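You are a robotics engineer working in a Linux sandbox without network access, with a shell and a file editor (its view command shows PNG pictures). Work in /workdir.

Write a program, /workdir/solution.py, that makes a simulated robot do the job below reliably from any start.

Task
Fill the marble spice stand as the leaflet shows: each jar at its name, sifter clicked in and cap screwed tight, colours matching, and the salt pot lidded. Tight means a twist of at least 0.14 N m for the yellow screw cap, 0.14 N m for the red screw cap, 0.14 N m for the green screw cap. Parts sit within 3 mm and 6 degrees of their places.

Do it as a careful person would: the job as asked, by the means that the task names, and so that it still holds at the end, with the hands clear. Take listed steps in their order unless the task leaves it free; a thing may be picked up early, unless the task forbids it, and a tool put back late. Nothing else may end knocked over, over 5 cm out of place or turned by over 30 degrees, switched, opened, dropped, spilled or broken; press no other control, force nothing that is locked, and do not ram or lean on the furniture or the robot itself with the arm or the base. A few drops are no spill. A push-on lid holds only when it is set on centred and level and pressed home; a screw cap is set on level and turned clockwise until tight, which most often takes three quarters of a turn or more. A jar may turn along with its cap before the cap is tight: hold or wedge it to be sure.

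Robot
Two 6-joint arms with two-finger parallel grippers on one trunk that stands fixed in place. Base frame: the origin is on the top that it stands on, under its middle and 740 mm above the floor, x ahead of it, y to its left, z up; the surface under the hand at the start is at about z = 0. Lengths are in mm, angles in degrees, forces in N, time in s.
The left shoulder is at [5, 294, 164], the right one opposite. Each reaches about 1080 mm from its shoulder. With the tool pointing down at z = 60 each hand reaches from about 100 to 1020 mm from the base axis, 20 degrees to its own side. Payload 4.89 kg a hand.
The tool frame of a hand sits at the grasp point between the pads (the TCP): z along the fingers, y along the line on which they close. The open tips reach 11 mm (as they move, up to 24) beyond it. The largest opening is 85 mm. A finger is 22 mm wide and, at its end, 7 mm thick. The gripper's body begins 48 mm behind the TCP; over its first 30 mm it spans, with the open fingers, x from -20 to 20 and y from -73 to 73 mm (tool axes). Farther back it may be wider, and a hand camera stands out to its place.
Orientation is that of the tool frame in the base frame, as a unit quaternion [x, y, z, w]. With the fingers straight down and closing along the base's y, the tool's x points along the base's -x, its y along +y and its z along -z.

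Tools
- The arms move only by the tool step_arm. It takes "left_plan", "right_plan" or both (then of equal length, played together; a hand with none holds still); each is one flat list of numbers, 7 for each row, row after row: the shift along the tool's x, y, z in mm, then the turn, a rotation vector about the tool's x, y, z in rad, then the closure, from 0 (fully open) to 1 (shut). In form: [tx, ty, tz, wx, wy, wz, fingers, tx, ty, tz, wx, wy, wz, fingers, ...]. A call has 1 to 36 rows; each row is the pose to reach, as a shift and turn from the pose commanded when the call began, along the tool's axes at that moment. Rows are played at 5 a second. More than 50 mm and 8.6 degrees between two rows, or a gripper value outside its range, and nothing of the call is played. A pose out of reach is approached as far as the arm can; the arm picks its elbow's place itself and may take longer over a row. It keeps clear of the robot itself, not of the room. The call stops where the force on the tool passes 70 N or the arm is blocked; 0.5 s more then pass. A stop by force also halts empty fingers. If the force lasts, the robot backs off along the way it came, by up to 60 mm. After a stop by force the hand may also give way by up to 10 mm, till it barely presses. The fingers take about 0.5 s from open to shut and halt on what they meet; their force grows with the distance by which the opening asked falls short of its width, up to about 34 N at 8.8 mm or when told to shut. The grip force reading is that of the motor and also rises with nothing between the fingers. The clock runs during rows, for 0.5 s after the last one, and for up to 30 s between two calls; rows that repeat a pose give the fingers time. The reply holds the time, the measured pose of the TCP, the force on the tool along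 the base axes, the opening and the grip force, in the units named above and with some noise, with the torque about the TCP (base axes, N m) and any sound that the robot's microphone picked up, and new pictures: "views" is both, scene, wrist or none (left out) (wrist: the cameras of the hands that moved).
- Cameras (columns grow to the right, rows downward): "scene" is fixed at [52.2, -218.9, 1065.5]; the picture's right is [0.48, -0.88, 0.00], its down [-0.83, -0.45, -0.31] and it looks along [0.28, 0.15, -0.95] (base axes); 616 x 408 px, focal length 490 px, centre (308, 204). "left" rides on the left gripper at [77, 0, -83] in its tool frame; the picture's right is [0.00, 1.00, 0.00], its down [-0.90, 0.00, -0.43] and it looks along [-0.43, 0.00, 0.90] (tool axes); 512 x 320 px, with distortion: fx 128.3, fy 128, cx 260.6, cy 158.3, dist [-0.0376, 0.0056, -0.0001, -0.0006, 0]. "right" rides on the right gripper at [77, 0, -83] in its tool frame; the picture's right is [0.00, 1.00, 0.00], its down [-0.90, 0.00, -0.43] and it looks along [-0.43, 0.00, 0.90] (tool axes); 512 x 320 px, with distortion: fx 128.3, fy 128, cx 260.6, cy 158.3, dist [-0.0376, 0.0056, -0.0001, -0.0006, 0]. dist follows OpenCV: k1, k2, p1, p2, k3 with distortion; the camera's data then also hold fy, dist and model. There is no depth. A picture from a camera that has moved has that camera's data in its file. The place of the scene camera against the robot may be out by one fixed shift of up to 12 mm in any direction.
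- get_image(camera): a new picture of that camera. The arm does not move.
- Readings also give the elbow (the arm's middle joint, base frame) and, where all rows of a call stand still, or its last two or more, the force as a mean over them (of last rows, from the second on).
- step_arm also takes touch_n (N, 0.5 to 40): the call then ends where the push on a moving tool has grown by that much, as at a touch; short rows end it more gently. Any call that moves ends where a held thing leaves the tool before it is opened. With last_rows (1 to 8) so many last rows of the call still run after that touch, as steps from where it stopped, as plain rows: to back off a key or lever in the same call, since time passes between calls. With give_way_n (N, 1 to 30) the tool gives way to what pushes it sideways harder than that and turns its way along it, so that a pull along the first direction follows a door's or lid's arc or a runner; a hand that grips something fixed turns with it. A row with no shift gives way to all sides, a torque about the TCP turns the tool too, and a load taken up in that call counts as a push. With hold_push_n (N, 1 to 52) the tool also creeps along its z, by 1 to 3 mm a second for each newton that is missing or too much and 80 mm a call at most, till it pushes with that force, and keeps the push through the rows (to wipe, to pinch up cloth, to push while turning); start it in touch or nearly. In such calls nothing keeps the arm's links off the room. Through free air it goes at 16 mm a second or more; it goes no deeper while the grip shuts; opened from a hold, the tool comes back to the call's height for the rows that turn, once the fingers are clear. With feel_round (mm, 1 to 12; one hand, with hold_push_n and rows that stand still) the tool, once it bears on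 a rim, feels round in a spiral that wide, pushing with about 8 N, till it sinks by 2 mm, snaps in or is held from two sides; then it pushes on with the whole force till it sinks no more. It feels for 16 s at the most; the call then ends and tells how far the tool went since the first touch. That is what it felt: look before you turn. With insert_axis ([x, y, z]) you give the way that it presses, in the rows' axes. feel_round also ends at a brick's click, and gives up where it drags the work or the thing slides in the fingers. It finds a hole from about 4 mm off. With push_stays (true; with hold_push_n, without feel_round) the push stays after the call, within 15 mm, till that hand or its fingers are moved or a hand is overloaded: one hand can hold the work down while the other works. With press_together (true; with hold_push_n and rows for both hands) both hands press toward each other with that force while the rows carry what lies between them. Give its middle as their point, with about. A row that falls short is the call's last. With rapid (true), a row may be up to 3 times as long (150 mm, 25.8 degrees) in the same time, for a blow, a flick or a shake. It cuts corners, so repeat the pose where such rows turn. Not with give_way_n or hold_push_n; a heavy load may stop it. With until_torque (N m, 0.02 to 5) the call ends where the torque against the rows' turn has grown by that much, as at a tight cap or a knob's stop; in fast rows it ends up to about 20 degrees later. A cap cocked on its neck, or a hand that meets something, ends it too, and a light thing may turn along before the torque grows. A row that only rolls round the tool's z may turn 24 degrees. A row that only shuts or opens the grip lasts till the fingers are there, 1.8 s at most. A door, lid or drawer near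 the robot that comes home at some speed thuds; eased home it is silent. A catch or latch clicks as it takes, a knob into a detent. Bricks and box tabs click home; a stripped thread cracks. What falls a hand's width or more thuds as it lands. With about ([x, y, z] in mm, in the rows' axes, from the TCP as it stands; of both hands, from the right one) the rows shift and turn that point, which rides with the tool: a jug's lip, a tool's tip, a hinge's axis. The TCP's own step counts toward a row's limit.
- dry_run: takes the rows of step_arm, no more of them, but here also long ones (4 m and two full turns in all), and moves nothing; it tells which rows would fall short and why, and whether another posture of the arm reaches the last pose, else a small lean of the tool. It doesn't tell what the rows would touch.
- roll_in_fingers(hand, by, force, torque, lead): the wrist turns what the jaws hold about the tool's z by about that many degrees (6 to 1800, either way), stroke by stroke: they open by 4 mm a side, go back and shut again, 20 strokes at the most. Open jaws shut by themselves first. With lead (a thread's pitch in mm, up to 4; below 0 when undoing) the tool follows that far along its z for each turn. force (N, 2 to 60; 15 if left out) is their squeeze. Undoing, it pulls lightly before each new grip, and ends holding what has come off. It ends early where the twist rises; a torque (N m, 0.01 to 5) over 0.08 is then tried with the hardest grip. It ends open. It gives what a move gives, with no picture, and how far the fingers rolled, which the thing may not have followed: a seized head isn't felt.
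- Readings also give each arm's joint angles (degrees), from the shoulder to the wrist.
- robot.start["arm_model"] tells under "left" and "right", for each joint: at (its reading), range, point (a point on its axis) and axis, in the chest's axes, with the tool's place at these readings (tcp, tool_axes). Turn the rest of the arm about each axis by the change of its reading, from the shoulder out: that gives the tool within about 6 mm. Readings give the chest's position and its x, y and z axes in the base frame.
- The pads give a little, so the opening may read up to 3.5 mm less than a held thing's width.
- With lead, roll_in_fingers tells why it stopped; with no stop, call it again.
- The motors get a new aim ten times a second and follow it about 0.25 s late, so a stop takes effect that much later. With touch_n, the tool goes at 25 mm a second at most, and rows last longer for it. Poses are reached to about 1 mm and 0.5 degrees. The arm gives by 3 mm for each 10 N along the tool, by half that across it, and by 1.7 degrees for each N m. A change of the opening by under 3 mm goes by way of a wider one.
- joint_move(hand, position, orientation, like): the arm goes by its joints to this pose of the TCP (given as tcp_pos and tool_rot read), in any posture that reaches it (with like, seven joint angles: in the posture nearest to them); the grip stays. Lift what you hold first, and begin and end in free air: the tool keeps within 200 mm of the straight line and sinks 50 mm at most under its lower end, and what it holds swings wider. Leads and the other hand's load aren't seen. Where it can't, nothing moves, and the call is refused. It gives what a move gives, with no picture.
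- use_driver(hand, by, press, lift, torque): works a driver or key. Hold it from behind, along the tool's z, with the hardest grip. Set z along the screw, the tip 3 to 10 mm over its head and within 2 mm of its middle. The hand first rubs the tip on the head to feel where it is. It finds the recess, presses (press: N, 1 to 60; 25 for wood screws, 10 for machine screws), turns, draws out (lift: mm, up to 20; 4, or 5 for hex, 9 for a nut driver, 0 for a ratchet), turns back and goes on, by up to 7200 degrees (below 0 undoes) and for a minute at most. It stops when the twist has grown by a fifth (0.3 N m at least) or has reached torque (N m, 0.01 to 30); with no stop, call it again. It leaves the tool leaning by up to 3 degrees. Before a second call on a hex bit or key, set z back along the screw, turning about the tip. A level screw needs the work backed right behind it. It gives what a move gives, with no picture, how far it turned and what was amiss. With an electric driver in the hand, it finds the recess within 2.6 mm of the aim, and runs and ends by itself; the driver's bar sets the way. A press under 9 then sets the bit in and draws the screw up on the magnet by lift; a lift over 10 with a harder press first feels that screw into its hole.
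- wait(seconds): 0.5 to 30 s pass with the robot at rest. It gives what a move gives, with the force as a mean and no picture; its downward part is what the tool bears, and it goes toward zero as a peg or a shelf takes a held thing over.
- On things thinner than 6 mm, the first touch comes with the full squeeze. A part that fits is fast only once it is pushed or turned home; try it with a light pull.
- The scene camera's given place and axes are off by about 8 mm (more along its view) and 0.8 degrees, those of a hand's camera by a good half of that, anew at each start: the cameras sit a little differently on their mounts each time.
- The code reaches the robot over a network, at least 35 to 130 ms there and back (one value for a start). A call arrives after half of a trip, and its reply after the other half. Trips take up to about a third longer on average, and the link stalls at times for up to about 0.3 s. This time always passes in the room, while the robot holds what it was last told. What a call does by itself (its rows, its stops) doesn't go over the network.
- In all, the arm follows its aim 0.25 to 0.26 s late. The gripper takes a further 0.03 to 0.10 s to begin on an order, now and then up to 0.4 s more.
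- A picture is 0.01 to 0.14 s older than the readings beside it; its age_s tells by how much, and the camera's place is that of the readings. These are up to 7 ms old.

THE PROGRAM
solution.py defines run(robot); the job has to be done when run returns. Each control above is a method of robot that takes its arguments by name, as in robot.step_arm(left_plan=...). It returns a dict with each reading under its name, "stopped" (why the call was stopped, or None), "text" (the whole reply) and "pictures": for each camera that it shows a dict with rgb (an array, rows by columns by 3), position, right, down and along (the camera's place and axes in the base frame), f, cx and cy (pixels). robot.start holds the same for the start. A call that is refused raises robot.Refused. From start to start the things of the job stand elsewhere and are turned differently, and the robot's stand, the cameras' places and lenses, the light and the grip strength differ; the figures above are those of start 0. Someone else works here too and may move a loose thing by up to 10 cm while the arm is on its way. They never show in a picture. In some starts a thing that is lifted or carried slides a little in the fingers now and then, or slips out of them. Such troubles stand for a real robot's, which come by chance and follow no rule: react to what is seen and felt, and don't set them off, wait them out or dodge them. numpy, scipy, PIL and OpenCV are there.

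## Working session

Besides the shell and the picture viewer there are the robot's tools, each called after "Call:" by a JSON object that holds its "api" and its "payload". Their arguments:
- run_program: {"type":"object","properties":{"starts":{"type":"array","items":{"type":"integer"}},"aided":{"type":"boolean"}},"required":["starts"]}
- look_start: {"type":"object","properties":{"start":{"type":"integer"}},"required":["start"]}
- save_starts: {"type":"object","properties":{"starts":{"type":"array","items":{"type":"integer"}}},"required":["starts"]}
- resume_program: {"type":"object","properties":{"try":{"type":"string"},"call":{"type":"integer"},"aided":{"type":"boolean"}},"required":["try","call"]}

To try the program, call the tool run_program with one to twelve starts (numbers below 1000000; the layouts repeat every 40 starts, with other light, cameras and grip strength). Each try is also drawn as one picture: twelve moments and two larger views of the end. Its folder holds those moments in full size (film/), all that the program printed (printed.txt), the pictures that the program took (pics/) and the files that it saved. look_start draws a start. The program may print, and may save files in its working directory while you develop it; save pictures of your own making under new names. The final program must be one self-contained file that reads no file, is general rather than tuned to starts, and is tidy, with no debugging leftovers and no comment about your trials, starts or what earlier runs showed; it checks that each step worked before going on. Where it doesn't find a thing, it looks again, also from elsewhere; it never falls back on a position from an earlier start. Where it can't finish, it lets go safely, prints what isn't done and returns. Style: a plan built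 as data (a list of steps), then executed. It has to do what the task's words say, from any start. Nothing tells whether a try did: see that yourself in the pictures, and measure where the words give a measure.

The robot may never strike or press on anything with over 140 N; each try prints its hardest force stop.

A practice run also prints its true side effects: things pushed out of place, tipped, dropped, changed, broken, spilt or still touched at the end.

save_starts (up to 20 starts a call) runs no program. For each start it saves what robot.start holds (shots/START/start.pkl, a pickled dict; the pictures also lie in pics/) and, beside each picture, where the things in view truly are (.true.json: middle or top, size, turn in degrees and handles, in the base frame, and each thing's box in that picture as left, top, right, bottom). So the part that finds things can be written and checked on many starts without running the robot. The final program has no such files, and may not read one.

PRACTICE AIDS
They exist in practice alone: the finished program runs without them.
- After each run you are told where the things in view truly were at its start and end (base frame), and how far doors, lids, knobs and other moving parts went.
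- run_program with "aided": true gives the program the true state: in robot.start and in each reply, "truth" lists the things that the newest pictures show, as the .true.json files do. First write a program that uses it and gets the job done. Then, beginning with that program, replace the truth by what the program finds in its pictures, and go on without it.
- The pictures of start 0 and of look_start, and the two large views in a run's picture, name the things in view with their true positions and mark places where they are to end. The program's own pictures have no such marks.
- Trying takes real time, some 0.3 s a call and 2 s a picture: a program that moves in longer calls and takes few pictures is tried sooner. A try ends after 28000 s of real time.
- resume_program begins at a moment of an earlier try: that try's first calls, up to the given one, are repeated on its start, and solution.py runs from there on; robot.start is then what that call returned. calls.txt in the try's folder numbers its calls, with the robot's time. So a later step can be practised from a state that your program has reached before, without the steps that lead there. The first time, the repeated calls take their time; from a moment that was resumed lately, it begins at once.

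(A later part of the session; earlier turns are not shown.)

```bash
cd /workdir && cat src/55_edges.py src/60_find.py
```

```text
# ------------------------------------------------------------------------- exact poses from edges

# An edge is a set of points with the direction that leads out of the shape; the cue weighs red,
# green and blue so that their sum drops on the way out.
Edges = namedtuple('Edges', 'points outward along cues')
Sighting = namedtuple('Sighting', 'view points pixels normals share')

CUES = {'yellow': (0.5, 0.5, -1), 'red': (1, -0.5, -0.5), 'green': (-0.5, 1, -0.5),
        'blue': (-0.7, -0.3, 1), 'brown': (1, 0, -1), 'white': (0.1, 0.2, 0.7),
        'light': (0.35, 0.35, 0.2)}
FAINTEST_EDGE = 3.0


def edges_of(points, outward, along, cue):
    return Edges(*np.broadcast_arrays(points, outward, along, np.array(CUES[cue], float)))


def joined(edges):
    return Edges(*map(np.vstack, zip(*edges)))


def rectangle_edges(middle, a, b, counts, cue):
    """The sides of the rectangle middle +- a +- b, without their ends."""
    return joined([edges_of(middle + side * out + np.linspace(-1, 1, count + 2)[1:-1, None] * along,
                            side * unit(out), unit(along), cue)
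                   for along, out, count in ((a, b, counts[0]), (b, a, counts[1]))
                   for side in (1, -1)])


def stand_edges(eye):
    top = Z * STAND_TOP
    return joined([rectangle_edges(top, X * STAND_HALF[0], Y * STAND_HALF[1], (36, 12), 'white')]
                  + [rectangle_edges(top + (x, STRIP_Y, 0), X * STRIP_HALF[0], Y * STRIP_HALF[1],
                                     (7, 2), colour) for colour, x in POCKETS.items()])


def stand_ends(eye):
    """Those edges of the stand that tell its place lengthwise."""
    edges = stand_edges(eye)
    return Edges(*(field[np.abs(edges.outward[:, 0]) > 0.5] for field in edges))


def drum_edges(eye, piece, cue):
    """The outline of a cylinder as seen from eye, and the rim of its top where that is lit."""
    out = ring(36)
    along, near = np.cross(Z, out), out @ eye > piece.radius
    edges = []
    for z, up in ((piece.top, 1), (piece.bottom, -1)):
        rim = out * piece.radius + Z * z
        if (eye[2] - z) * up < 0:
            edges.append(edges_of(rim[near], Z * up, along[near], cue))
        else:
            edges.append(edges_of(rim[~near], out[~near], along[~near], cue))
            if up > 0:
                edges.append(edges_of(rim[near], out[near], along[near], 'light'))
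    spread = np.degrees(np.arccos(min(piece.radius / np.hypot(*eye[:2]), 1)))
    heights = np.arange(piece.bottom + 3, piece.top - 2, 4.0)[:, None]
    for angle in (spread, -spread) if spread > 25 else ():
        side = turn(Z, heading(eye) + angle) @ X
        edges.append(edges_of(side * piece.radius + Z * heights, side, Z, cue))
    return joined(edges)


def jar_edges(eye):
    """The white neck and the white fields of the labels."""
    body, neck = JAR.pieces
    edges = [drum_edges(eye, neck, 'white')]
    if eye[2] > neck.top + 20:
        out = ring(24)
        edges.append(edges_of(out * NECK_BORE + Z * neck.top, -out, np.cross(Z, out), 'white'))
    for out in ring(4):
        middle = out * body.radius + Z * LABEL_HEIGHT
        if unit(eye - middle) @ out > 0.2:
            edges.append(rectangle_edges(middle, np.cross(Z, out) * LABEL_HALF[0],
                                         Z * LABEL_HALF[1], (12, 4), 'white'))
    edges = joined(edges)
    core = Solids([box((-20, -20, 0), (20, 20, body.top - 5)), rod(Z * 70, Z * 85, NECK_BORE - 1)])
    return Edges(*(field[~core.hide(eye, edges.points)] for field in edges))


def pot_edges(eye):
    """The rim of the pot; its glossy wall counts only where it is seen from the side."""
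    wall, out = POT.pieces[0], ring(30)
    if unit(eye - Z * wall.top)[2] < 0.6:
        return drum_edges(eye, wall, 'blue')
    along, far = np.cross(Z, out), out @ eye < wall.radius
    rim, bore = out * wall.radius + Z * wall.top, out * POT_BORE + Z * wall.top
    return joined([edges_of(rim, out, along, 'white'), edges_of(rim[far], out[far], along[far], 'blue'),
                   edges_of(bore[far], -out[far], along[far], 'white'),
                   edges_of(bore[~far], -out[~far], along[~far], 'blue')])


def part_edges(part, eye):
    if part.kind in (JAR, POT):
        return jar_edges(eye) if part.kind is JAR else pot_edges(eye)
    edges = []
    for piece in part.kind.pieces:
        outline = drum_edges(eye, piece, part.colour)
        others = [rod(Z * p.bottom, Z * p.top, p.radius) for p in part.kind.pieces if p != piece]
        if others:
            beside = outline.points + 1.5 * outline.outward
            lost = Solids(others).hide(eye, eye + 2 * (beside - eye))
            if piece == part.widest:
                lost &= outline.points[:, 2] != piece.top
                lost |= Solids(others).hide(eye, outline.points)
            outline = Edges(*(field[~lost] for field in outline))
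        edges.append(outline)
    return joined(edges)


def underside_edges(part, eye):
    """The rim of a cap's hollow, or of the plug of a sifter or lid."""
    radius, side = (CAP_BORE, -1) if part.kind is CAP else (part.kind.pieces[0].radius, 1)
    return edges_of(ring(30) * radius, ring(30) * side, np.cross(Z, ring(30)), 'light')


def sight(view, shape, pose, reach, obstacles):
    """Look for the edges of shape up to reach pixels beside where pose puts them."""
    edges = shape(apply(inverse(pose), view.eye))
    seen = view.sees(apply(pose, edges.points), obstacles)
    points, outward, along, cues = (field[seen] for field in edges)
    if len(points) < 8:
        return None
    pixels, beside, ahead = (view.pixels(apply(pose, points + step)) for step in (0, outward, along))
    normals = unit(ahead - pixels) @ [[0, 1], [-1, 0]]
    normals *= np.sign(((beside - pixels) * normals).sum(axis=1, keepdims=True))
    offsets = np.arange(-reach - 2, reach + 2.01, 0.25)
    probes = (pixels[:, None] + offsets[:, None] * normals[:, None]).astype(np.float32)
    colours = cv2.remap(view.rgb, probes, None, cv2.INTER_CUBIC, borderMode=cv2.BORDER_REPLICATE)
    drop = -4 * gaussian_filter1d((colours * cues[:, None]).sum(axis=2), 2, axis=1, order=1)
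    inner = drop[:, 8:-8]
    peaks = (inner >= drop[:, 7:-9]) & (inner > drop[:, 9:-7]) & (inner > FAINTEST_EDGE)
    best = (peaks * inner * (1 - 0.6 * (offsets[8:-8] / reach) ** 2)).argmax(axis=1) + 8
    found = peaks.any(axis=1)
    before, at, after = (drop[found, best[found] + i] for i in (-1, 0, 1))
    offset = offsets[best[found]] + 0.125 * (before - after) / (before - 2 * at + after)
    return Sighting(view, points[found], pixels[found] + offset[:, None] * normals[found],
                    normals[found], 1 / len(points))


def misfit(sighting, pose, mount=None):
    pixels = sighting.view.pixels(apply(pose, sighting.points), mount)
    return ((pixels - sighting.pixels) * sighting.normals).sum(axis=1)


def support(views, shape, pose, obstacles):
    """For each view, the share of the visible edges that lie right where pose puts them."""
    sightings = [sight(view, shape, pose, 2.5, obstacles) for view in views]
    return [(np.abs(misfit(s, pose)) < 0.8).sum() * s.share for s in sightings if s]


def agreement(views, shape, pose, obstacles=None):
    return np.mean(support(views, shape, pose, obstacles) or [0])


def robust_step(residuals, prior, scale):
    """The parameters that make residuals small, heeding outliers little and prior lightly."""
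    values = np.zeros(len(prior))
    start = residuals(values)
    slope = np.array([(residuals(step) - start) / 0.01 for step in 0.01 * np.eye(len(prior))]).T
    for _ in range(8):
        weighted = slope.T / (1 + ((start + slope @ values) / scale) ** 2)
        values = -np.linalg.solve(weighted @ slope + np.diag(prior), weighted @ start)
    return values


def fit_edges(views, shape, pose, free, obstacles=None, reaches=(4, 3, 2, 2, 1.5, 1.5)):
    """Move pose till the edges match; free lists the ways it may move, along its own axes."""
    ways = np.eye(6)[list(free)]
    for reach in reaches:
        sightings = [s for s in (sight(v, shape, pose, reach, obstacles) for v in views) if s]
        if sum(len(s.points) for s in sightings) < 8:
            break
        pivot = make_pose(Z * np.vstack([s.points for s in sightings])[:, 2].mean())

        def moved(values):
            return pose @ pivot @ small_pose(values @ ways) @ inverse(pivot)

        pose = moved(robust_step(lambda v: np.concatenate([misfit(s, moved(v)) for s in sightings]),
                                 ways @ [1, 1, 1, 3, 3, 3] * reach ** 3 / 200, reach / 4))
    return pose


def calibrate(hand, views, stand, obstacles):
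    """Find how the hand's camera sits on its mount, from views of the stand; gives the stand."""
    ways = np.eye(6)[[0, 1, 5]]
    for reach in (9, 7, 5, 4, 3, 2, 1.5, 1.5):
        sightings = [s for s in (sight(v, stand_edges, stand, reach, obstacles) for v in views) if s]
        step = robust_step(lambda v: np.concatenate(
            [misfit(s, stand @ small_pose(v[6:] @ ways), hand.mount + v[:6]) for s in sightings]),
            np.r_[np.full(3, 0.05), np.full(3, 2.0), np.full(3, 0.01)], reach / 5)
        hand.mount += step[:6]
        stand = stand @ small_pose(step[6:] @ ways)
    return stand


# --------------------------------------------------------------------------------- finding things

Match = namedtuple('Match', 'score part pose flat')
# A vantage puts the camera at a bearing and radius from the thing to be seen, with the hand at a
# height and yaw.  Bearing and yaw count from the direction in which the arm reaches out.
Vantage = namedtuple('Vantage', 'bearing radius height yaw')

CLOSE_BY = [Vantage(90, 100, CRUISE, 0), Vantage(-90, 100, CRUISE, 0), Vantage(180, 80, CRUISE, 0)]
ALL_ROUND = [Vantage(120, 90, CRUISE, -60), Vantage(180, 120, 200, 0), Vantage(240, 90, CRUISE, 60)]
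FROM_AFAR = [Vantage(120, 140, 220, -45), Vantage(180, 100, 240, 0), Vantage(240, 140, 220, 45)]
# Place, yaw and pitch of the left tool for a survey of the counter; the right one mirrors them.
# Toward the sides an arm's shoulder sweeps low over the counter, so the middle is seen first.
MIDDLE = [((420, 150, 260), 0, 22), ((390, 170, 250), 0, 0), ((330, 130, 230), -10, -35),
          ((300, 200, 250), -60, -30)]
SIDES = [((420, 290, 260), 0, 22), ((390, 400, 250), 0, 0), ((300, 300, 260), -60, -20)]
OUTSKIRTS = [((470, 480, 230), 20, 10), ((400, 560, 230), 60, 0), ((440, 60, 230), -20, 20),
             ((200, 150, 230), -80, 0), ((120, 170, 250), -110, 0)]
GOOD_MATCH, GOOD_SUPPORT, FAINT_LIKENESS = 0.36, 0.55, 0.33


def best_of(matches):
    return max(matches, key=lambda match: match.score, default=None)


def measure(views, room, part, guess):
    """The part's exact pose near guess: flat on counter or board if that fits, else as it is."""
    obstacles, shape = room.obstacles([part]), partial(part_edges, part)
    top = Z * part.kind.pieces[-1 if part.kind is not LID else 1].top

    def fit(pose, flat, reaches):
        pose = fit_edges(views, shape, pose, (0, 1, 5) if flat else range(6), obstacles, reaches)
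        return Match(agreement(views, shape, pose, obstacles), part, pose, flat)

    best = fit(guess, False, (4, 3, 2, 2, 1.5, 1.5))
    place, axes = apply(best.pose, top) * [1, 1, 0], level(best.pose)[:3, :3]
    over_counter = obstacles.gaps(np.r_[place + Z * BOARD_TOP, 0][None])[0] > 0
    if over_counter and tilt_of(best.pose) < 60 and best.pose[2, 3] < BOARD_TOP + 30:
        flat = best_of(fit(make_pose(place + Z * z, axes), True, (4, 3, 2, 1.5))
                       for z in (0, BOARD_TOP))
        best = best_of([best, fit(flat.pose, False, (2, 2, 1.5, 1.5))])
        on_edge = -1 < room.beside_boards(place[None])[0] < part.kind.pieces[0].radius - 3
        if flat.score > best.score - (0.0 if on_edge else 0.12) or tilt_of(best.pose) < 4:
            best = flat
    rivals = [p for p in room.parts.values() if p.kind is part.kind]
    alike = {p: likeness(views, part_sketch(p), best.pose[None])[0] for p in rivals}
    return best._replace(score=best.score * alike[part] * (alike[part] == max(alike.values())))


def candidates(views, room, part, near=None):
    """Matches for the part wherever one of its clues shows."""
    obstacles, sketch, matches = room.obstacles([part]), part_sketch(part), []
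    for clue in clues(part):
        for spot in spots(views, clue, obstacles, near):
            shown = best_views(views, spot, obstacles, 5)
            if len(shown) >= 2:
                pose, score = evolve(shown, sketch, resting_poses(part, clue, spot),
                                     (4, 4, 4, 8, 8, 8), Z * clue.anchor)
                if score > 0.3:
                    matches.append(measure(shown, room, part, pose))
    return matches


def adopt(match):
    match.part.pose, match.part.flat = match.pose, match.flat


def place_parts(views, room, parts):
    """Give each of the parts its best match whose place is not taken by a better one."""
    for part in parts:
        part.pose = None
    matches = [match for part in parts for match in candidates(views, room, part)]
    for match in sorted(matches, key=lambda match: -match.score):
        middle = apply(match.pose, Z * match.part.height / 2)
        if (match.part.pose is None and match.score > GOOD_MATCH / 2
                and room.obstacles().gaps(np.r_[middle, 8][None])[0] > 0):
            adopt(match)


def hands_by_nearness(rig, point):
    return sorted(rig.hands, key=lambda hand: hand.distance_to(point))


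def viewpoints(hands, point, vantage, without):
    """Hands and poses that have point in sight, those nearest to the vantage first."""
    def cost(option):
        rank, swerve, farther, yaw, pitch = option
        return 3 * rank + abs(swerve) / 35 + farther / 50 + abs(yaw) / 60 + abs(pitch) / 25

    room = hands[0].room
    obstacles = room.obstacles([hand.load for hand in hands])
    in_between = room.obstacles([*without, *(hand.load for hand in hands)])
    around = point + ring(6) * 25
    options = itertools.product(range(len(hands)), (0, 35, -35, 70, -70), (0, 50, 110),
                                (0, 40, -40, 80, -80, 120, -120, 180), (0, 20, -20, 45))
    for rank, swerve, farther, yaw, pitch in sorted(options, key=cost):
        hand = hands[rank]
        ahead = hand.bearing_of(point)
        eye = point + turn(Z, ahead + vantage.bearing + swerve) @ X * (vantage.radius + farther)
        axes = pointing_down(ahead + vantage.yaw + yaw, pitch)
        pose = hand.raised(make_pose((eye - axes @ CAMERA) * [1, 1, 0], axes), vantage.height)
        posture = hand.posture_at(pose)
        if (hand.clear([posture], obstacles, 8)
                and Outlook(hand, pose, posture).sees(around, in_between).mean() > 0.8):
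            yield hand, pose


def look_at(hands, point, vantage, without=()):
    """A view of point from as near to the vantage as one of the hands can get, or None."""
    for hand, pose in itertools.islice(viewpoints(hands, point, vantage, without), 8):
        if hand.reach(pose):
            return View(hand)
    return None


def look_over(hands, point, vantages, without=()):
    views = (look_at(hands, point, vantage, without) for vantage in vantages)
    return [view for view in views if view]


def survey(rig, stations):
    views = []
    for hand in rig.hands:
        side = -MIRROR[hand.side][1]
        for place, yaw, pitch in stations:
            pose = make_pose(np.array(place) * [1, side, 1], pointing_down(yaw * side, pitch))
            if hand.reach(pose):
                views.append(View(hand))
    return views


def place_furniture(views, room):
    room.leaflet, _ = search_level(views, leaflet_sketch(), range(420, 600, 12),
                                   range(-220, 260, 15))
    room.dish, _ = search_level(views, slab_sketch(DISH_HALF, 15, 'blue'), range(500, 700, 12),
                                range(300, 760, 12))
    room.left_wall = search_left_wall(views)
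    for side, half in BOARD_HALVES.items():
        ys = -MIRROR[side][1] * np.arange(120, 520, 20)
        room.boards[side], _ = search_level(views, slab_sketch(half, BOARD_TOP, 'light'),
                                            range(200, 460, 20), ys, range(-24, 25, 12))


def get_bearings(rig):
    """Survey the counter, calibrate both cameras on the stand and find the parts."""
    room = rig.room
    for hand in rig.hands:
        hand.slide(shifted(hand.pose, Z * max(340 - hand.pose[2, 3], 0)))
        hand.slide(shifted(hand.pose, X * min(400 - hand.pose[0, 3], 0)))
    for _ in range(4):
        views = survey(rig, MIDDLE)
        place_furniture(views, room)
        room.stand, _ = search_stand(views)
        obstacles = room.obstacles(['stand'])
        for hand in rig.hands:
            views += look_over([hand], apply(room.stand, Z * STAND_TOP), ALL_ROUND, ['stand'])
            own = [view for view in views if view.side == hand.side]
            room.stand = calibrate(hand, own, room.stand, obstacles)
        agreed = support(views, stand_edges, room.stand, obstacles) or [0]
        if np.percentile(agreed, 15) > GOOD_SUPPORT:
            place_parts(views, room, [part for part in room.parts.values() if part.kind is JAR])
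            views += survey(rig, SIDES)
            place_furniture(views, room)
            place_parts(views, room, room.parts.values())
            return
        for hand in rig.hands:
            hand.mount[:] = 0
    raise Trouble('the stand is not to be found')


def review(views, room, parts):
    """Follow the stand and those of the parts that the views show to have been moved."""
    if likeness(views, stand_sketch(), room.stand[None]) < FAINT_LIKENESS:
        locate_stand(views, room)
    for part in parts:
        shown = best_views(views, part.middle, room.obstacles([part]), 3)
        if len(shown) >= 2 and likeness(shown, part_sketch(part), part.pose[None]) < FAINT_LIKENESS:
            match = best_of(candidates(views, room, part, part.middle))
            if match and match.score > GOOD_MATCH:
                adopt(match)


def inspect(rig, part):
    """Look the part over from close by; tells whether it is now known well enough to be gripped."""
    before = part.middle
    views = look_over(hands_by_nearness(rig, before), before, CLOSE_BY, [part])
    if len(views) < 2:
        return False
    review(views, rig.room, [p for p in rig.room.loose_parts() if p is not part])
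    match = best_of([measure(views, rig.room, part, part.pose),
                     *candidates(views, rig.room, part, before)])
    if match.score < GOOD_MATCH:
        return False
    adopt(match)
    agreed = support(views, partial(part_edges, part), part.pose, rig.room.obstacles([part]))
    return np.linalg.norm(part.middle - before) < 30 and min(agreed) > 0.4


def search_around(rig, part):
    if part.pose is not None:
        views = look_over(hands_by_nearness(rig, part.middle), part.middle, FROM_AFAR,
                          ['stand', *rig.room.parts.values()])
        match = best_of(candidates(views, rig.room, part))
        if match and match.score > GOOD_MATCH / 2:
            adopt(match)


def search_everywhere(rig, part):
    views = survey(rig, MIDDLE + SIDES + OUTSKIRTS)
    place_furniture(views, rig.room)
    if not track_stand(views, rig.room, rig.room.stand):
        locate_stand(views, rig.room)
    place_parts(views, rig.room, [p for p in rig.room.parts.values() if not p.fitted])


def find(rig, part):
    """Make sure of the part's pose, searching ever wider if it is not where it was."""
    for search in (None, search_around, search_everywhere):
        if search:
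            search(rig, part)
        if part.pose is not None and any(inspect(rig, part) for _ in range(2)):
            return
    raise Trouble(f'the {part.name} is not to be found')


def track_stand(views, room, guess):
    """Refine the stand's pose; tells whether the views show it about where it is guessed."""
    before = room.stand
    room.place_stand(guess)
    obstacles = room.obstacles(['stand'])
    pose = fit_edges(views, stand_edges, guess, (0, 1, 5), obstacles, (4, 3, 2, 1.5, 1.5))
    seen = all(agreement(views, shape, pose, obstacles) > GOOD_SUPPORT
               for shape in (stand_edges, stand_ends))
    room.place_stand(pose if seen else before)
    return seen


def locate_stand(views, room):
    """Search the views for the stand; tells whether they show it."""
    pose = fit_edges(views, stand_edges, search_stand(views)[0], (0, 1, 5), None, (8, 6, 4))
    return track_stand(views, room, pose)


def find_stand(hand):
    room = hand.room
    for _ in range(3):
        views = look_over([hand], apply(room.stand, Z * STAND_TOP), FROM_AFAR, ['stand'])
        if locate_stand(views, room):
            return
    raise Trouble('the stand is not to be found')


def track_part(view, room, part, pose, without=()):
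    """The pose shifted over the counter till it fits the view, and the support for it there."""
    obstacles, shape = room.obstacles([part, *without]), partial(part_edges, part)
    upright = tilt_of(pose) < 1
    pose = fit_edges([view], shape, pose, (0, 1, 5) if upright else (0, 1, 2), obstacles,
                     (4, 3, 2, 1.5))
    return pose, agreement([view], shape, pose, obstacles)
```

```bash
cd /workdir && cat src/70_grasp.py src/80_skills.py src/90_plan.py
```

```text
# --------------------------------------------------------------------- picking up and setting down

# A grasp is a hand, a grip, the opening to come with, the tool's pose and the part's pose in it.
Grasp = namedtuple('Grasp', 'hand grip opening pose hold')

OWN_GROUND = 265.0      # this near to its base an arm is in the way of the other one
EASY_REACH = 760.0
LEANS = [0] + [side * lean for lean in (15, 30, 40, 50, 60, 70) for side in (1, -1)]
CROSSWISE = [side * lean for lean in (75, 90, 105, 120, 135) for side in (1, -1)]


def holding(grip, lean):
    """The pose in the tool of a part gripped with the fingers leaning so far from its axis.

    In a shallow grip, leaning fingers bear near their lower corner.  None if too little bears.
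    """
    angle, aside = np.radians(abs(lean)), grip.aside * np.sign(lean)
    drop = grip.depth + 2.6 - (11 - abs(aside)) * np.sin(angle)
    depth = min(grip.depth, drop / max(abs(np.cos(angle)), 0.01))
    axes = pointing_down(0, lean)
    place = Z * grip.height - axes @ (aside, 0, tip_reach(grip.width) - depth)
    return inverse(make_pose(place, axes)) if depth > 1.8 else None


def holdings(part, grips, leans):
    """Each grip, lean and hold in which the part bears on the pads and clears the knuckles."""
    for grip, lean in itertools.product(grips, leans):
        hold = holding(grip, lean)
        if hold is not None and Solids(part.solids(hold)).gaps(knuckle_balls(grip.width)).min() > 2:
            yield grip, lean, hold


def standoff(part, hold):
    """How far the fingers must go back to be well clear of a part held thus."""
    return tip_reach(0) - apply(hold, part.corners())[:, 2].min() + 12


def spun(pose, yaw):
    return pose @ make_pose(axes=turn(Z, yaw))


def yaw_of(pose):
    return heading(np.cross(pose[:3, 1], Z))


def awkwardness(hand, pose, obstacles):
    """A cost for bending the wrist and for coming near to things; infinite if out of reach."""
    posture = hand.posture_at(pose)
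    if not hand.clear([posture], obstacles, 2):
        return np.inf
    yaw = wrapped(yaw_of(pose) - hand.bearing_of(pose[:3, 3]))
    return (abs(yaw) / 90 + ((180 - tilt_of(pose)) / 45) ** 2
            + max(16 - posture.room_gap(obstacles), 0) / 5 + max(12 - posture.self_gap(), 0) / 5)


def above_ground(room, pose, narrow, wide):
    """Whether the corners of the finger tips stay off counter and boards between two openings."""
    corners = apply(pose, [(x, side * (width / 2 + out), tip_reach(width))
                           for width in np.linspace(narrow, wide, 4)
                           for x in (-11, 11) for side in (-1, 1) for out in (0, 7.5)])
    return np.all(corners[:, 2] > room.ground(corners, 3) + 0.8)


def way_in(hand, pose, back):
    return [hand.raised(backed(pose, back)), backed(pose, back), pose]


def grasps(hands, part, grips, leans):
    """The possible grasps with these hands, grips and leans, the best first."""
    room, options = hands[0].room, []
    obstacles = room.obstacles([part, *room.under(part)])
    for (rank, hand), (grip, lean, hold), slack in itertools.product(
            enumerate(hands), holdings(part, grips, leans), (24, 12)):
        opening = grip.width + slack
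        for yaw in range(0, 360, grip.step):
            pose = spun(part.pose, yaw) @ inverse(hold)
            if abs(pose[2, 1]) < 0.4 and above_ground(room, pose, grip.width, opening):
                repeats = sum(np.exp(-rows_needed(pose, old) / 4) for old in part.tried)
                cost = (awkwardness(hand.supposing(opening), pose, obstacles) + 2 * rank
                        + 2 * grips.index(grip) + (lean / 45) ** 2 + 6 * abs(pose[2, 1])
                        + (24 - slack) / 6 + 3 * repeats)
                options += [(cost, Grasp(hand, grip, opening, pose, hold))] * int(cost < np.inf)
    for _, grasp in sorted(options, key=lambda option: option[0]):
        hand = grasp.hand.supposing(grasp.opening)
        laden = hand.supposing(grasp.grip.width, part, grasp.hold)
        way = way_in(hand, grasp.pose, standoff(part, grasp.hold))
        if (hand.can_pass(way, obstacles) and hand.has_room(way)
                and laden.can_pass([way[1], laden.raised(way[1])], obstacles, -2)):
            yield grasp


def seat_pose(hand, part, grip, hold):
    """The best pose for the tool to bring the part, held thus, to its seat; None if none works."""
    room = hand.room
    obstacles = room.obstacles([part, *room.stack(part)])
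    laden, bare = hand.supposing(grip.width, part, hold), hand.supposing(grip.width + 12)
    poses = [spun(room.seat(part), yaw) @ inverse(hold) for yaw in range(0, 360, grip.step)]
    costs = np.array([awkwardness(bare, pose, obstacles) for pose in poses])
    if part.kind is CAP:
        costs = np.max([np.roll(costs, steps) for steps in range(-6, 7)], axis=0) + costs / 10
    for cost, pose in sorted(zip(costs, poses), key=lambda option: option[0]):
        if cost < np.inf and bare.can_pass([laden.raised(pose), pose], obstacles):
            return pose
    return None


def free_spots(hand, part):
    """Level places with room around them and in easy reach, the nearest to the part first."""
    room = hand.room
    points = grid(range(220, 541, 20), range(-480, 481, 20), 0).reshape(-1, 3)
    points[:, 2] = room.ground(points)
    gaps = room.obstacles([part]).gaps(np.c_[points + 12 * Z, np.zeros(len(points))])
    distances = np.linalg.norm((points - part.middle)[:, :2], axis=1)
    own, other = hand.distance_to(points), hand.other.distance_to(points)
    handy = (np.minimum(own, other) > OWN_GROUND + 10) & (own < EASY_REACH)
    off_edges = np.abs(room.beside_boards(points) - 6) > 40
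    good = (gaps > 55) & off_edges & handy & (distances > 40)
    chosen = []
    for point in points[good][np.argsort((distances - 4 * np.minimum(gaps, 100))[good])]:
        if all(np.linalg.norm(point - other) > 50 for other in chosen):
            chosen.append(point)
    return chosen[:12]


def rest_pose(hand, part, grip, hold, tilt=0):
    """A pose for the tool that puts the part, held thus, on a free spot; None if none works.

    With a tilt of 90 the part is laid down, so that it is easy to raise from there.
    """
    room = hand.room
    obstacles, back = room.obstacles([part]), standoff(part, hold)
    laden, bare = hand.supposing(grip.width, part, hold), hand.supposing(grip.width + 16)
    for spot in free_spots(hand, part):
        options = []
        for yaw, spin in itertools.product(range(0, 360, 30), (0, 180) if tilt else [0]):
            axes = turn(Z, yaw) @ turn(Y, tilt) @ turn(Z, spin)
            rest = make_pose(spot - axes[:, 2] * part.height / 2, axes)
            rest = shifted(rest, Z * (spot[2] - part.lowest(rest)))
            cost = awkwardness(bare, rest @ inverse(hold), obstacles)
            if tilt:
                raising = spun(rest, spin) @ inverse(holding(grip, 45))
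                cost += min(awkwardness(h.supposing(grip.width + 24), raising, obstacles)
                            for h in hand.rig.hands)
            options.append((cost, rest @ inverse(hold)))
        for cost, pose in sorted(options, key=lambda option: option[0]):
            way = way_in(bare, pose, back)
            if (cost < np.inf and above_ground(room, pose, grip.width, bare.width)
                    and bare.can_pass(way, obstacles, 6) and bare.has_room(way)
                    and laden.can_pass([laden.raised(pose), pose], obstacles, 6)):
                return pose
    return None


def take(part, grasp):
    """Close the fingers on the part, checking on the way that it is still there."""
    hand, room, back = grasp.hand, grasp.hand.room, standoff(part, grasp.hold)
    part.tried.append(grasp.pose)
    hand.set_fingers(grasp.opening)
    top, before, pose = way_in(hand, grasp.pose, back)
    hand.travel(top, [before, pose])
    hand.lower(before)
    expected = grasp.pose @ grasp.hold
    view = View(hand)
    seen, agreed = track_part(view, room, part, expected)
    aside = np.cross((seen - expected)[:3, 3], unit(part.middle - view.eye))
    if agreed < 0.4 or np.linalg.norm(aside) > 4.5:
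        raise Trouble(f'the {part.name} is not where it was')
    part.pose = seen if part.flat else expected
    pose = part.pose @ inverse(grasp.hold)
    hand.settle(backed(pose, back))
    hand.lower(pose)
    hand.settle(pose)
    hand.set_fingers(0)
    if abs(hand.width - grasp.grip.width) > 3:
        raise Trouble(f'the fingers have not closed on the {part.name} as they should')
    hand.load, hand.grip, hand.hold = part, grasp.grip, inverse(hand.pose) @ part.pose
    hand.hold[1, 3] -= apply(hand.hold, Z * grasp.grip.height)[1]


def check_hold(hand, view):
    """Follow the load if it has slid down in the fingers."""
    part, grip, view = hand.load, hand.grip, view.of_load()
    down = unit(-view.tool[2, :3] * [1, 0, 1])
    holds = np.array([shifted(hand.hold, down * slide)
                      for slide in np.arange(part.height - grip.height + grip.depth)])
    alike = likeness([view], part_sketch(part), view.tool @ holds)
    if alike.max() > alike[0] + 0.2:
        agreed = [agreement([view], partial(part_edges, part), pose) for pose in view.tool @ holds]
        hand.hold = holds[np.argmax(alike + agreed)]


def release(hand, slack=12):
    hand.load.pose, hand.load = hand.pose @ hand.hold, None
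    hand.set_fingers(hand.grip.width + slack)


def set_down_here(hand):
    """Lower the load till it rests on something, and let go of it."""
    back = standoff(hand.load, hand.hold)
    hand.feel(shifted(hand.pose, Z * (-10 - hand.underside(hand.pose))), 3, shift=2)
    release(hand, 16)
    hand.withdraw(back)


def set_down(hand):
    """Put the load on a free, level spot, upright if it can be done, and let go of it."""
    part = hand.load
    check_hold(hand, View(hand))
    poses = (rest_pose(hand, part, hand.grip, hand.hold, tilt) for tilt in (0, 90))
    pose = next((pose for pose in poses if pose is not None), None)
    if pose is None:
        raise Trouble(f'there is no place to set the {part.name} down')
    hand.travel(hand.raised(pose), way_in(hand, pose, standoff(part, hand.hold)))
    if hand.feel(shifted(pose, Z * 14)):
        spot = apply(pose @ hand.hold, Z * part.height / 2) * [1, 1, 0]
        hand.room.touched.append(rod(spot, spot + Z * 30, 30))
        raise Trouble('something stands on the spot that seemed free')
    set_down_here(hand)


def handlings(part):
    """Grips, leans and destination for each way to handle the part, the most direct first."""
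    main = part.kind.grips[:1]
    if part.flat:
        yield main, [0], seat_pose
    if tilt_of(part.pose) < 45:
        yield part.kind.grips, LEANS, rest_pose
    else:
        yield main, LEANS, rest_pose
        yield part.kind.grips, CROSSWISE, partial(rest_pose, tilt=90)


def choose_grasp(rig, part):
    """A grasp, or None, and whether it serves for the seat.

    A hand keeps away from the other one's base if it can.
    """
    both = hands_by_nearness(rig, part.middle)
    for hands in [both] if both[0].distance_to(part.middle) > OWN_GROUND else [both[:1], both[1:]]:
        for grips, leans, destination in handlings(part):
            useless = set()
            for grasp in grasps(hands, part, grips, leans):
                key = grasp.hand, grasp.hold.tobytes()
                if key not in useless:
                    if destination(grasp.hand, part, grasp.grip, grasp.hold) is not None:
                        return grasp, destination is seat_pose
                    useless.add(key)
    return None, False


def draw_out(rig, part):
    """Slide a low part that is too near to an arm's base outward, with shut fingers on its top."""
    lying = tilt_of(part.pose) > 45
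    top = part.middle + Z * part.kind.pieces[0].radius if lying else apply(part.pose, Z * part.height)
    hand, would_tip = hands_by_nearness(rig, top)[0], part.kind in (JAR, POT) and not lying
    obstacles, shut, ahead = rig.room.obstacles([part]), hand.supposing(0), hand.bearing_of(top)
    for aside, lean, swerve, yaw in itertools.product(
            (3, 6, 9), (-45, 45, -55, 55, -65, 65), (0, 30, -30, 60, -60), range(0, 360, 15)):
        axes, pull = pointing_down(yaw, lean), turn(Z, ahead + swerve) @ X * 35
        corner = axes @ (11 * np.sign(lean), 0, tip_reach(0))
        pose = make_pose(top + aside * turn(Z, ahead) @ X - corner, axes)
        way = way_in(shut, pose, 25) + [shifted(pose, pull), shifted(pose, pull + Z * 30)]
        swept = place_balls(shifted(part.pose, pull), part.balls())
        if not would_tip and obstacles.gaps(swept).min() > 4 and shut.can_pass(way, obstacles):
            hand.set_fingers(0)
            hand.travel(way[0], way)
            hand.lower(way[1])
            hand.lower(shifted(pose, Z * 6))
            if hand.feel(shifted(pose, Z * -5), 3, shift=2):
                pressed = shifted(hand.pose, Z * -2)
                hand.play([pressed] + straight(pressed, shifted(pressed, pull), 4))
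                part.pose = shifted(part.pose, pull)
            hand.slide(shifted(hand.pose, Z * 15))
            hand.withdraw(25)
            return
    raise Trouble(f'the {part.name} is out of reach')


# ------------------------------------------------------------------------------- fitting the parts

TIGHT = 0.25            # N m
THREAD_PITCH = 3.0


def look_at_seat(hand, part, yaw):
    """Look straight down on the part's seat, following the stand if it has been moved."""
    room = hand.room
    for _ in range(3):
        seat = apply(room.seat(part), Z * part.height * part.fitted)
        point = np.r_[seat[:2], max(seat[2] + 10, STAND_TOP)]
        yaw_here = wrapped(yaw - hand.bearing_of(point))
        view = look_at([hand], point, Vantage(yaw_here + 180, 20, CRUISE + 10, yaw_here),
                       ['stand', part, *room.stack(part)])
        if view and track_stand([view], room, room.stand):
            return view
        find_stand(hand)
    raise Trouble('the stand does not show as it should')


def note_play(view, room, vessel):
    """Measure how a jar or pot sits in its pocket; tells whether it shows there."""
    pose, agreed = track_part(view, room, vessel, room.seat(vessel))
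    play = room.play[vessel.pocket] @ inverse(room.seat(vessel)) @ pose
    if agreed < 0.35 or np.linalg.norm(play[:3, 3]) > 3:
        return False
    room.play[vessel.pocket] = make_pose(play[:3, 3])
    room.place_stand(room.stand)
    return True


def lower_onto_seat(hand):
    """Lower the load till it rests on its seat, feeling round for the way in if it catches."""
    room, part, kind = hand.room, hand.load, hand.load.kind
    check_hold(hand, View(hand))
    for _ in range(3):
        pose = seat_pose(hand, part, hand.grip, hand.hold)
        if pose is None:
            break
        view = look_at_seat(hand, part, yaw_of(pose))
        check_hold(hand, view)
        if len(room.stack(part)) == 1:
            note_play(view, room, room.stack(part)[0])
        pose = seat_pose(hand, part, hand.grip, hand.hold)
        if pose is None:
            break
        hand.travel(hand.raised(pose, max(CRUISE, kind.seat + kind.lead_in + 15)))
        hover = shifted(pose, Z * (kind.lead_in + 5))
        if not hand.feel(hover):
            hand.settle(hover)
            touched = hand.feel(shifted(pose, Z * -7), 7, shift=3)
            if touched and hand.pose[2, 3] - pose[2, 3] > kind.resting:
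                hand.play([hand.pose], hold_push_n=10, feel_round=3)
            if touched and -4 < hand.pose[2, 3] - pose[2, 3] <= kind.resting:
                return
        hand.withdraw()
    raise Trouble(f'the {part.name} does not go onto its seat')


def is_seated(room, part):
    offset = inverse(room.seat(part)) @ part.pose
    return np.hypot(*offset[:2, 3]) < 3 and abs(offset[2, 3]) < part.kind.resting and tilt_of(offset) < 5


def seated_grasp(rig, part):
    """A grasp for a part that rests on its seat already, or None."""
    grip, proud = part.kind.grips[0], part.pose[2, 3] - part.kind.seat
    for hand in hands_by_nearness(rig, part.middle):
        pose = seat_pose(hand, part, grip, holding(grip, 0))
        if pose is not None:
            pose = shifted(pose, Z * max(proud, 0))
            return Grasp(hand, grip, grip.width + 12, pose, holding(grip, 0))
    return None


def set_on(rig, part):
    """Bring the part onto its seat; gives the hand, which still holds it there.

    A part that leans, lies or is hard to get at is first stood on a free spot.  A sifter or cap
    that is on its jar already is not lifted, since the jar might come along.
    """
    for _ in range(6):
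        find(rig, part)
        grasp = part.kind in (SIFTER, CAP) and is_seated(rig.room, part) and seated_grasp(rig, part)
        if grasp:
            take(part, grasp)
            return grasp.hand
        grasp, direct = choose_grasp(rig, part)
        if grasp is None:
            draw_out(rig, part)
            continue
        take(part, grasp)
        grasp.hand.withdraw(standoff(part, grasp.hold))
        if direct:
            lower_onto_seat(grasp.hand)
            return grasp.hand
        set_down(grasp.hand)
    raise Trouble(f'the {part.name} will not stand level')


def press(hand, part, force):
    """Press on the part with shut fingers; gives how far it then stands proud of its seat."""
    top = apply(hand.room.seat(part), Z * (part.height + tip_reach(0)))
    pose = make_pose(top, pointing_down(yaw_of(hand.pose)))
    hand.slide(shifted(pose, Z * 14))
    hand.set_fingers(0)
    hand.settle(shifted(pose, Z * 14))
    hand.feel(shifted(pose, Z * (-6 - force / 2)), force, shift=2)
    proud = hand.pose[2, 3] - pose[2, 3]
    hand.withdraw()
    return proud


def roll(hand, degrees):
    """Turn the cap between the fingers; tells whether it became tight."""
    reply = hand.rig.call('roll_in_fingers', hand=hand.side, by=degrees, force=25,
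                          torque=TIGHT if degrees > 0 else 4 * TIGHT,
                          lead=THREAD_PITCH * np.sign(degrees))
    return 'torque asked for' in str(reply['stopped'])


def stand_in_pocket(rig, part):
    hand = set_on(rig, part)
    release(hand)
    hand.withdraw()
    part.fitted = True
    view = look_at_seat(hand, part, yaw_of(hand.pose))
    if not (note_play(view, rig.room, part) or inspect(rig, part) and is_seated(rig.room, part)):
        raise Trouble(f'the {part.name} does not show in its pocket')


def click_in(rig, part):
    hand = set_on(rig, part)
    release(hand)
    if abs(press(hand, part, 15)) > 1.2:
        raise Trouble(f'the {part.name} has not clicked in')


def screw_tight(rig, part):
    hand = set_on(rig, part)
    grip_pose = hand.pose
    tight = roll(hand, 900) or roll(hand, 360)
    part.pose, hand.load, hand.opening = rig.room.seat(part), None, hand.width
    proud = press(hand, part, 6)
    if tight and proud > 1.5:
        unscrew(hand, part, grip_pose)
        raise Trouble(f'the {part.name} has jammed on its neck')
    if not tight or proud < -2.5:
        raise Trouble(f'the {part.name} is not tight')


def unscrew(hand, part, pose):
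    hand.set_fingers(hand.grip.width + 16)
    hand.lower(pose)
    roll(hand, -720)
    if abs(hand.width - hand.grip.width) < 3:
        hand.load, hand.opening = part, 0.0
    else:
        hand.opening = hand.width


def press_home(rig, part):
    hand = set_on(rig, part)
    release(hand)
    if abs(press(hand, part, 30)) > 1.5:
        raise Trouble(f'the {part.name} is not home')
    room = rig.room
    view = look_at_seat(hand, part, yaw_of(hand.pose))
    part.pose, agreed = track_part(view, room, part, room.seat(part), room.stack(part))
    offset = apply(inverse(room.stand), part.middle) - X * POCKETS[part.pocket]
    if agreed > GOOD_SUPPORT and np.hypot(*offset[:2]) > 2.3:
        raise Trouble(f'the {part.name} is not centred')


def free_hand(hand, put_away):
    """Bring the hand, empty, to cruising height."""
    if hand.load:
        hand.withdraw()
        put_away(hand)
    if hand.opening == 0 and hand.width > 2:
        hand.set_fingers(hand.width + 14)
    if hand.underside(hand.pose) < CRUISE - 5:
        hand.withdraw(15)


def clear_hands(rig):
    """Let go of what is held, on a free spot if it can be done, and take both hands home."""
    for put_away in (set_down, set_down, set_down_here):
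        try:
            for hand in rig.hands:
                free_hand(hand, put_away)
            rig.go_home()
            return
        except Trouble as trouble:
            print(trouble)


# ------------------------------------------------------------------------------------- the plan

# A step is a panel of the leaflet; the parts of one panel may be fitted in any order.
Step = namedtuple('Step', 'skill parts')

ROUNDS, ATTEMPTS = 2, 3
PLAN = [
    Step(stand_in_pocket, ['turmeric jar', 'paprika jar', 'parsley jar']),
    Step(click_in, ['yellow sifter', 'red sifter', 'green sifter']),
    Step(screw_tight, ['yellow cap', 'red cap', 'green cap']),
    Step(stand_in_pocket, ['salt pot']),
    Step(press_home, ['salt pot lid']),
]


def attempt(rig, skill, part):
    try:
        skill(rig, part)
        part.fitted, part.pose = True, rig.room.seat(part)
    except Trouble as trouble:
        part.fitted = False
        print(f'{part.name}: {trouble}')
        clear_hands(rig)


def carry_out(rig, step):
    """Fit the step's parts, beginning with those that are most in the way of an arm."""
    def elbow_room(part):
        return 0 if part.pose is None else min(hand.distance_to(part.middle) for hand in rig.hands)

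    parts = sorted((rig.room.parts[name] for name in step.parts), key=elbow_room)
    for part in parts * ROUNDS:
        for _ in range(ATTEMPTS):
            if not part.fitted:
                attempt(rig, step.skill, part)
    if not all(part.fitted for part in parts):
        raise Trouble('the later steps cannot be taken')


def run(robot):
    rig = Rig(robot)
    try:
        get_bearings(rig)
        for step in PLAN:
            carry_out(rig, step)
    except Trouble as trouble:
        print(trouble)
    clear_hands(rig)
    undone = [part.name for part in rig.room.parts.values() if not part.fitted]
    print(f'Not done: {", ".join(undone)}' if undone else 'The spice stand is filled.')
```

```bash
cd /workdir; cat mk.sh; cat dev/hooks.py | head -120; cat dev/under.py
```

```text
# dev build with logging hooks
cd /workdir; { cat src/*.py; echo; echo "_HOOKS=r'''"; cat dev/hooks.py; echo "'''"; cat dev/log.py; [ -n "$1" ] && cat $1; } > solution.py; python3 -c "import ast;ast.parse(open('solution.py').read())"
_wrap('get_bearings', lambda r,rig: _serr()+''.join(f'\n        {p.name}: {None if p.pose is None else p.middle} flat {p.flat} {_err(p,p.pose)}' for p in rig.room.parts.values()))
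_wrap('attempt', None, lambda rig,skill,p: '=========== '+p.name)
_wrap('survey')
_wrap('inspect', lambda r,rig,p: f'{r} {p.middle} flat {p.flat} {_err(p,p.pose)}')
_wrap('search_around', None, lambda rig,p: p.name)
_wrap('search_everywhere', None, lambda rig,p: p.name)
_wrap('find_stand', None, lambda *a: '')
_wrap('take', lambda r,p,g: f'done w {g.hand.width}', lambda p,g: f'{g.hand.side} grip {g.grip.width} open {g.opening} lean {180-tilt_of(g.hold):.0f} tooltilt {180-tilt_of(g.pose):.0f} yaw {yaw_of(g.pose):.0f}')
_wrap('track_part', lambda r,v,room,p,pose,*a,**k: f'{p.name} agreed {r[1]:.2f} moved {r[0][:3,3]-pose[:3,3]} {_err(p,r[0])}')
_wrap('track_stand', lambda r,*a,**k: f'{r} {_serr()}')
_wrap('check_hold', lambda r,h,v: f'{_err(h.load,v.tool@h.hold)} gripz {inverse(h.hold)[2,3]:.1f}')
_wrap('set_down', None, lambda h,*a: '')
_wrap('release', lambda r,h,*a: f'{h.pose[:3,3]}')
_wrap('press', lambda r,*a: f'{r}')
_wrap('locate_stand', lambda r,*a: f'{r} {_serr()}')
_wrap('adopt', lambda r,m: f'{m.part.name} score {m.score:.2f} {m.part.middle} {_err(m.part,m.pose)}' if 'review' in _G.stack or 'search_around' in _G.stack else None)
_wrap('review')
_wrap('look_at_seat')
_wrap('set_on')
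_wrap('draw_out', None, lambda rig,p: p.name)
exec(open('dev/data.py').read())
import collections
def flip(p): return make_pose(Z*(p.widest.bottom+p.widest.top),turn(X,180))
def under(views,room,p,pose):
    pose=pose@flip(p); ob=room.obstacles([p])
    a=agreement(views,partial(underside_edges,p),pose,ob)
    return a,pose
for run,i,n in (('018_start83',73,'yellow cap'),('018_start119',39,'green cap'),('018_start119',64,'yellow sifter')):
    rig,V=replay(run,i); room=rig.room; p=room.parts[n]; views=V[i:i+3]; t=tr(V[i],n); p.tried=[1]
    ms=candidates(views,room,p,np.array(t['centre']))
    for m in ms:
        a,pose=under(views,room,p,m.pose); m2=measure(views,room,p,pose)
        print(n,f'score {m.score:.2f} flat {m.flat} tilt {tilt_of(m.pose):.0f}',apply(m.pose,Z*p.height/2)-t['centre'],f'under {a:.2f} -> score {m2.score:.2f} tilt {tilt_of(m2.pose):.0f}',apply(m2.pose,Z*p.height/2)-t['centre'],round(agreement(views,partial(underside_edges,p),m2.pose),2))
    print('  afar',[(round(m.score,2),(apply(m.pose,Z*p.height/2)-t['centre']).round()) for m in candidates(V[i+3:i+4]+V[i+2:i+3],room,p)])
O=sum((pickle.load(open(f'/tmp/a{h}.pkl','rb')) for h in (0,1)),[]); S=collections.defaultdict(list)
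for run in sorted({o['run'] for o in O})[::int(sys.argv[1])]:
    if run=='016_start1': continue
    rig,V=replay(run)
    for o in O:
        if o['run']==run and o['chosen'] and o['kind']=='inspect' and rig.room.parts[o['name']].kind.name in UPSIDE_DOWN_GRIPS:
            rig.goto(o['i']); p=rig.room.parts[o['name']]; views=V[o['i']:o['i']+3]; a,pose=under(views,rig.room,p,o['pose']); m2=measure(views,rig.room,p,pose)
            S[p.kind.name].append((a,agreement(views,partial(underside_edges,p),m2.pose),m2.score/o['score']))
for k,a in S.items(): print(k,len(a),np.percentile(a,[50,90,100],axis=0).T)
```

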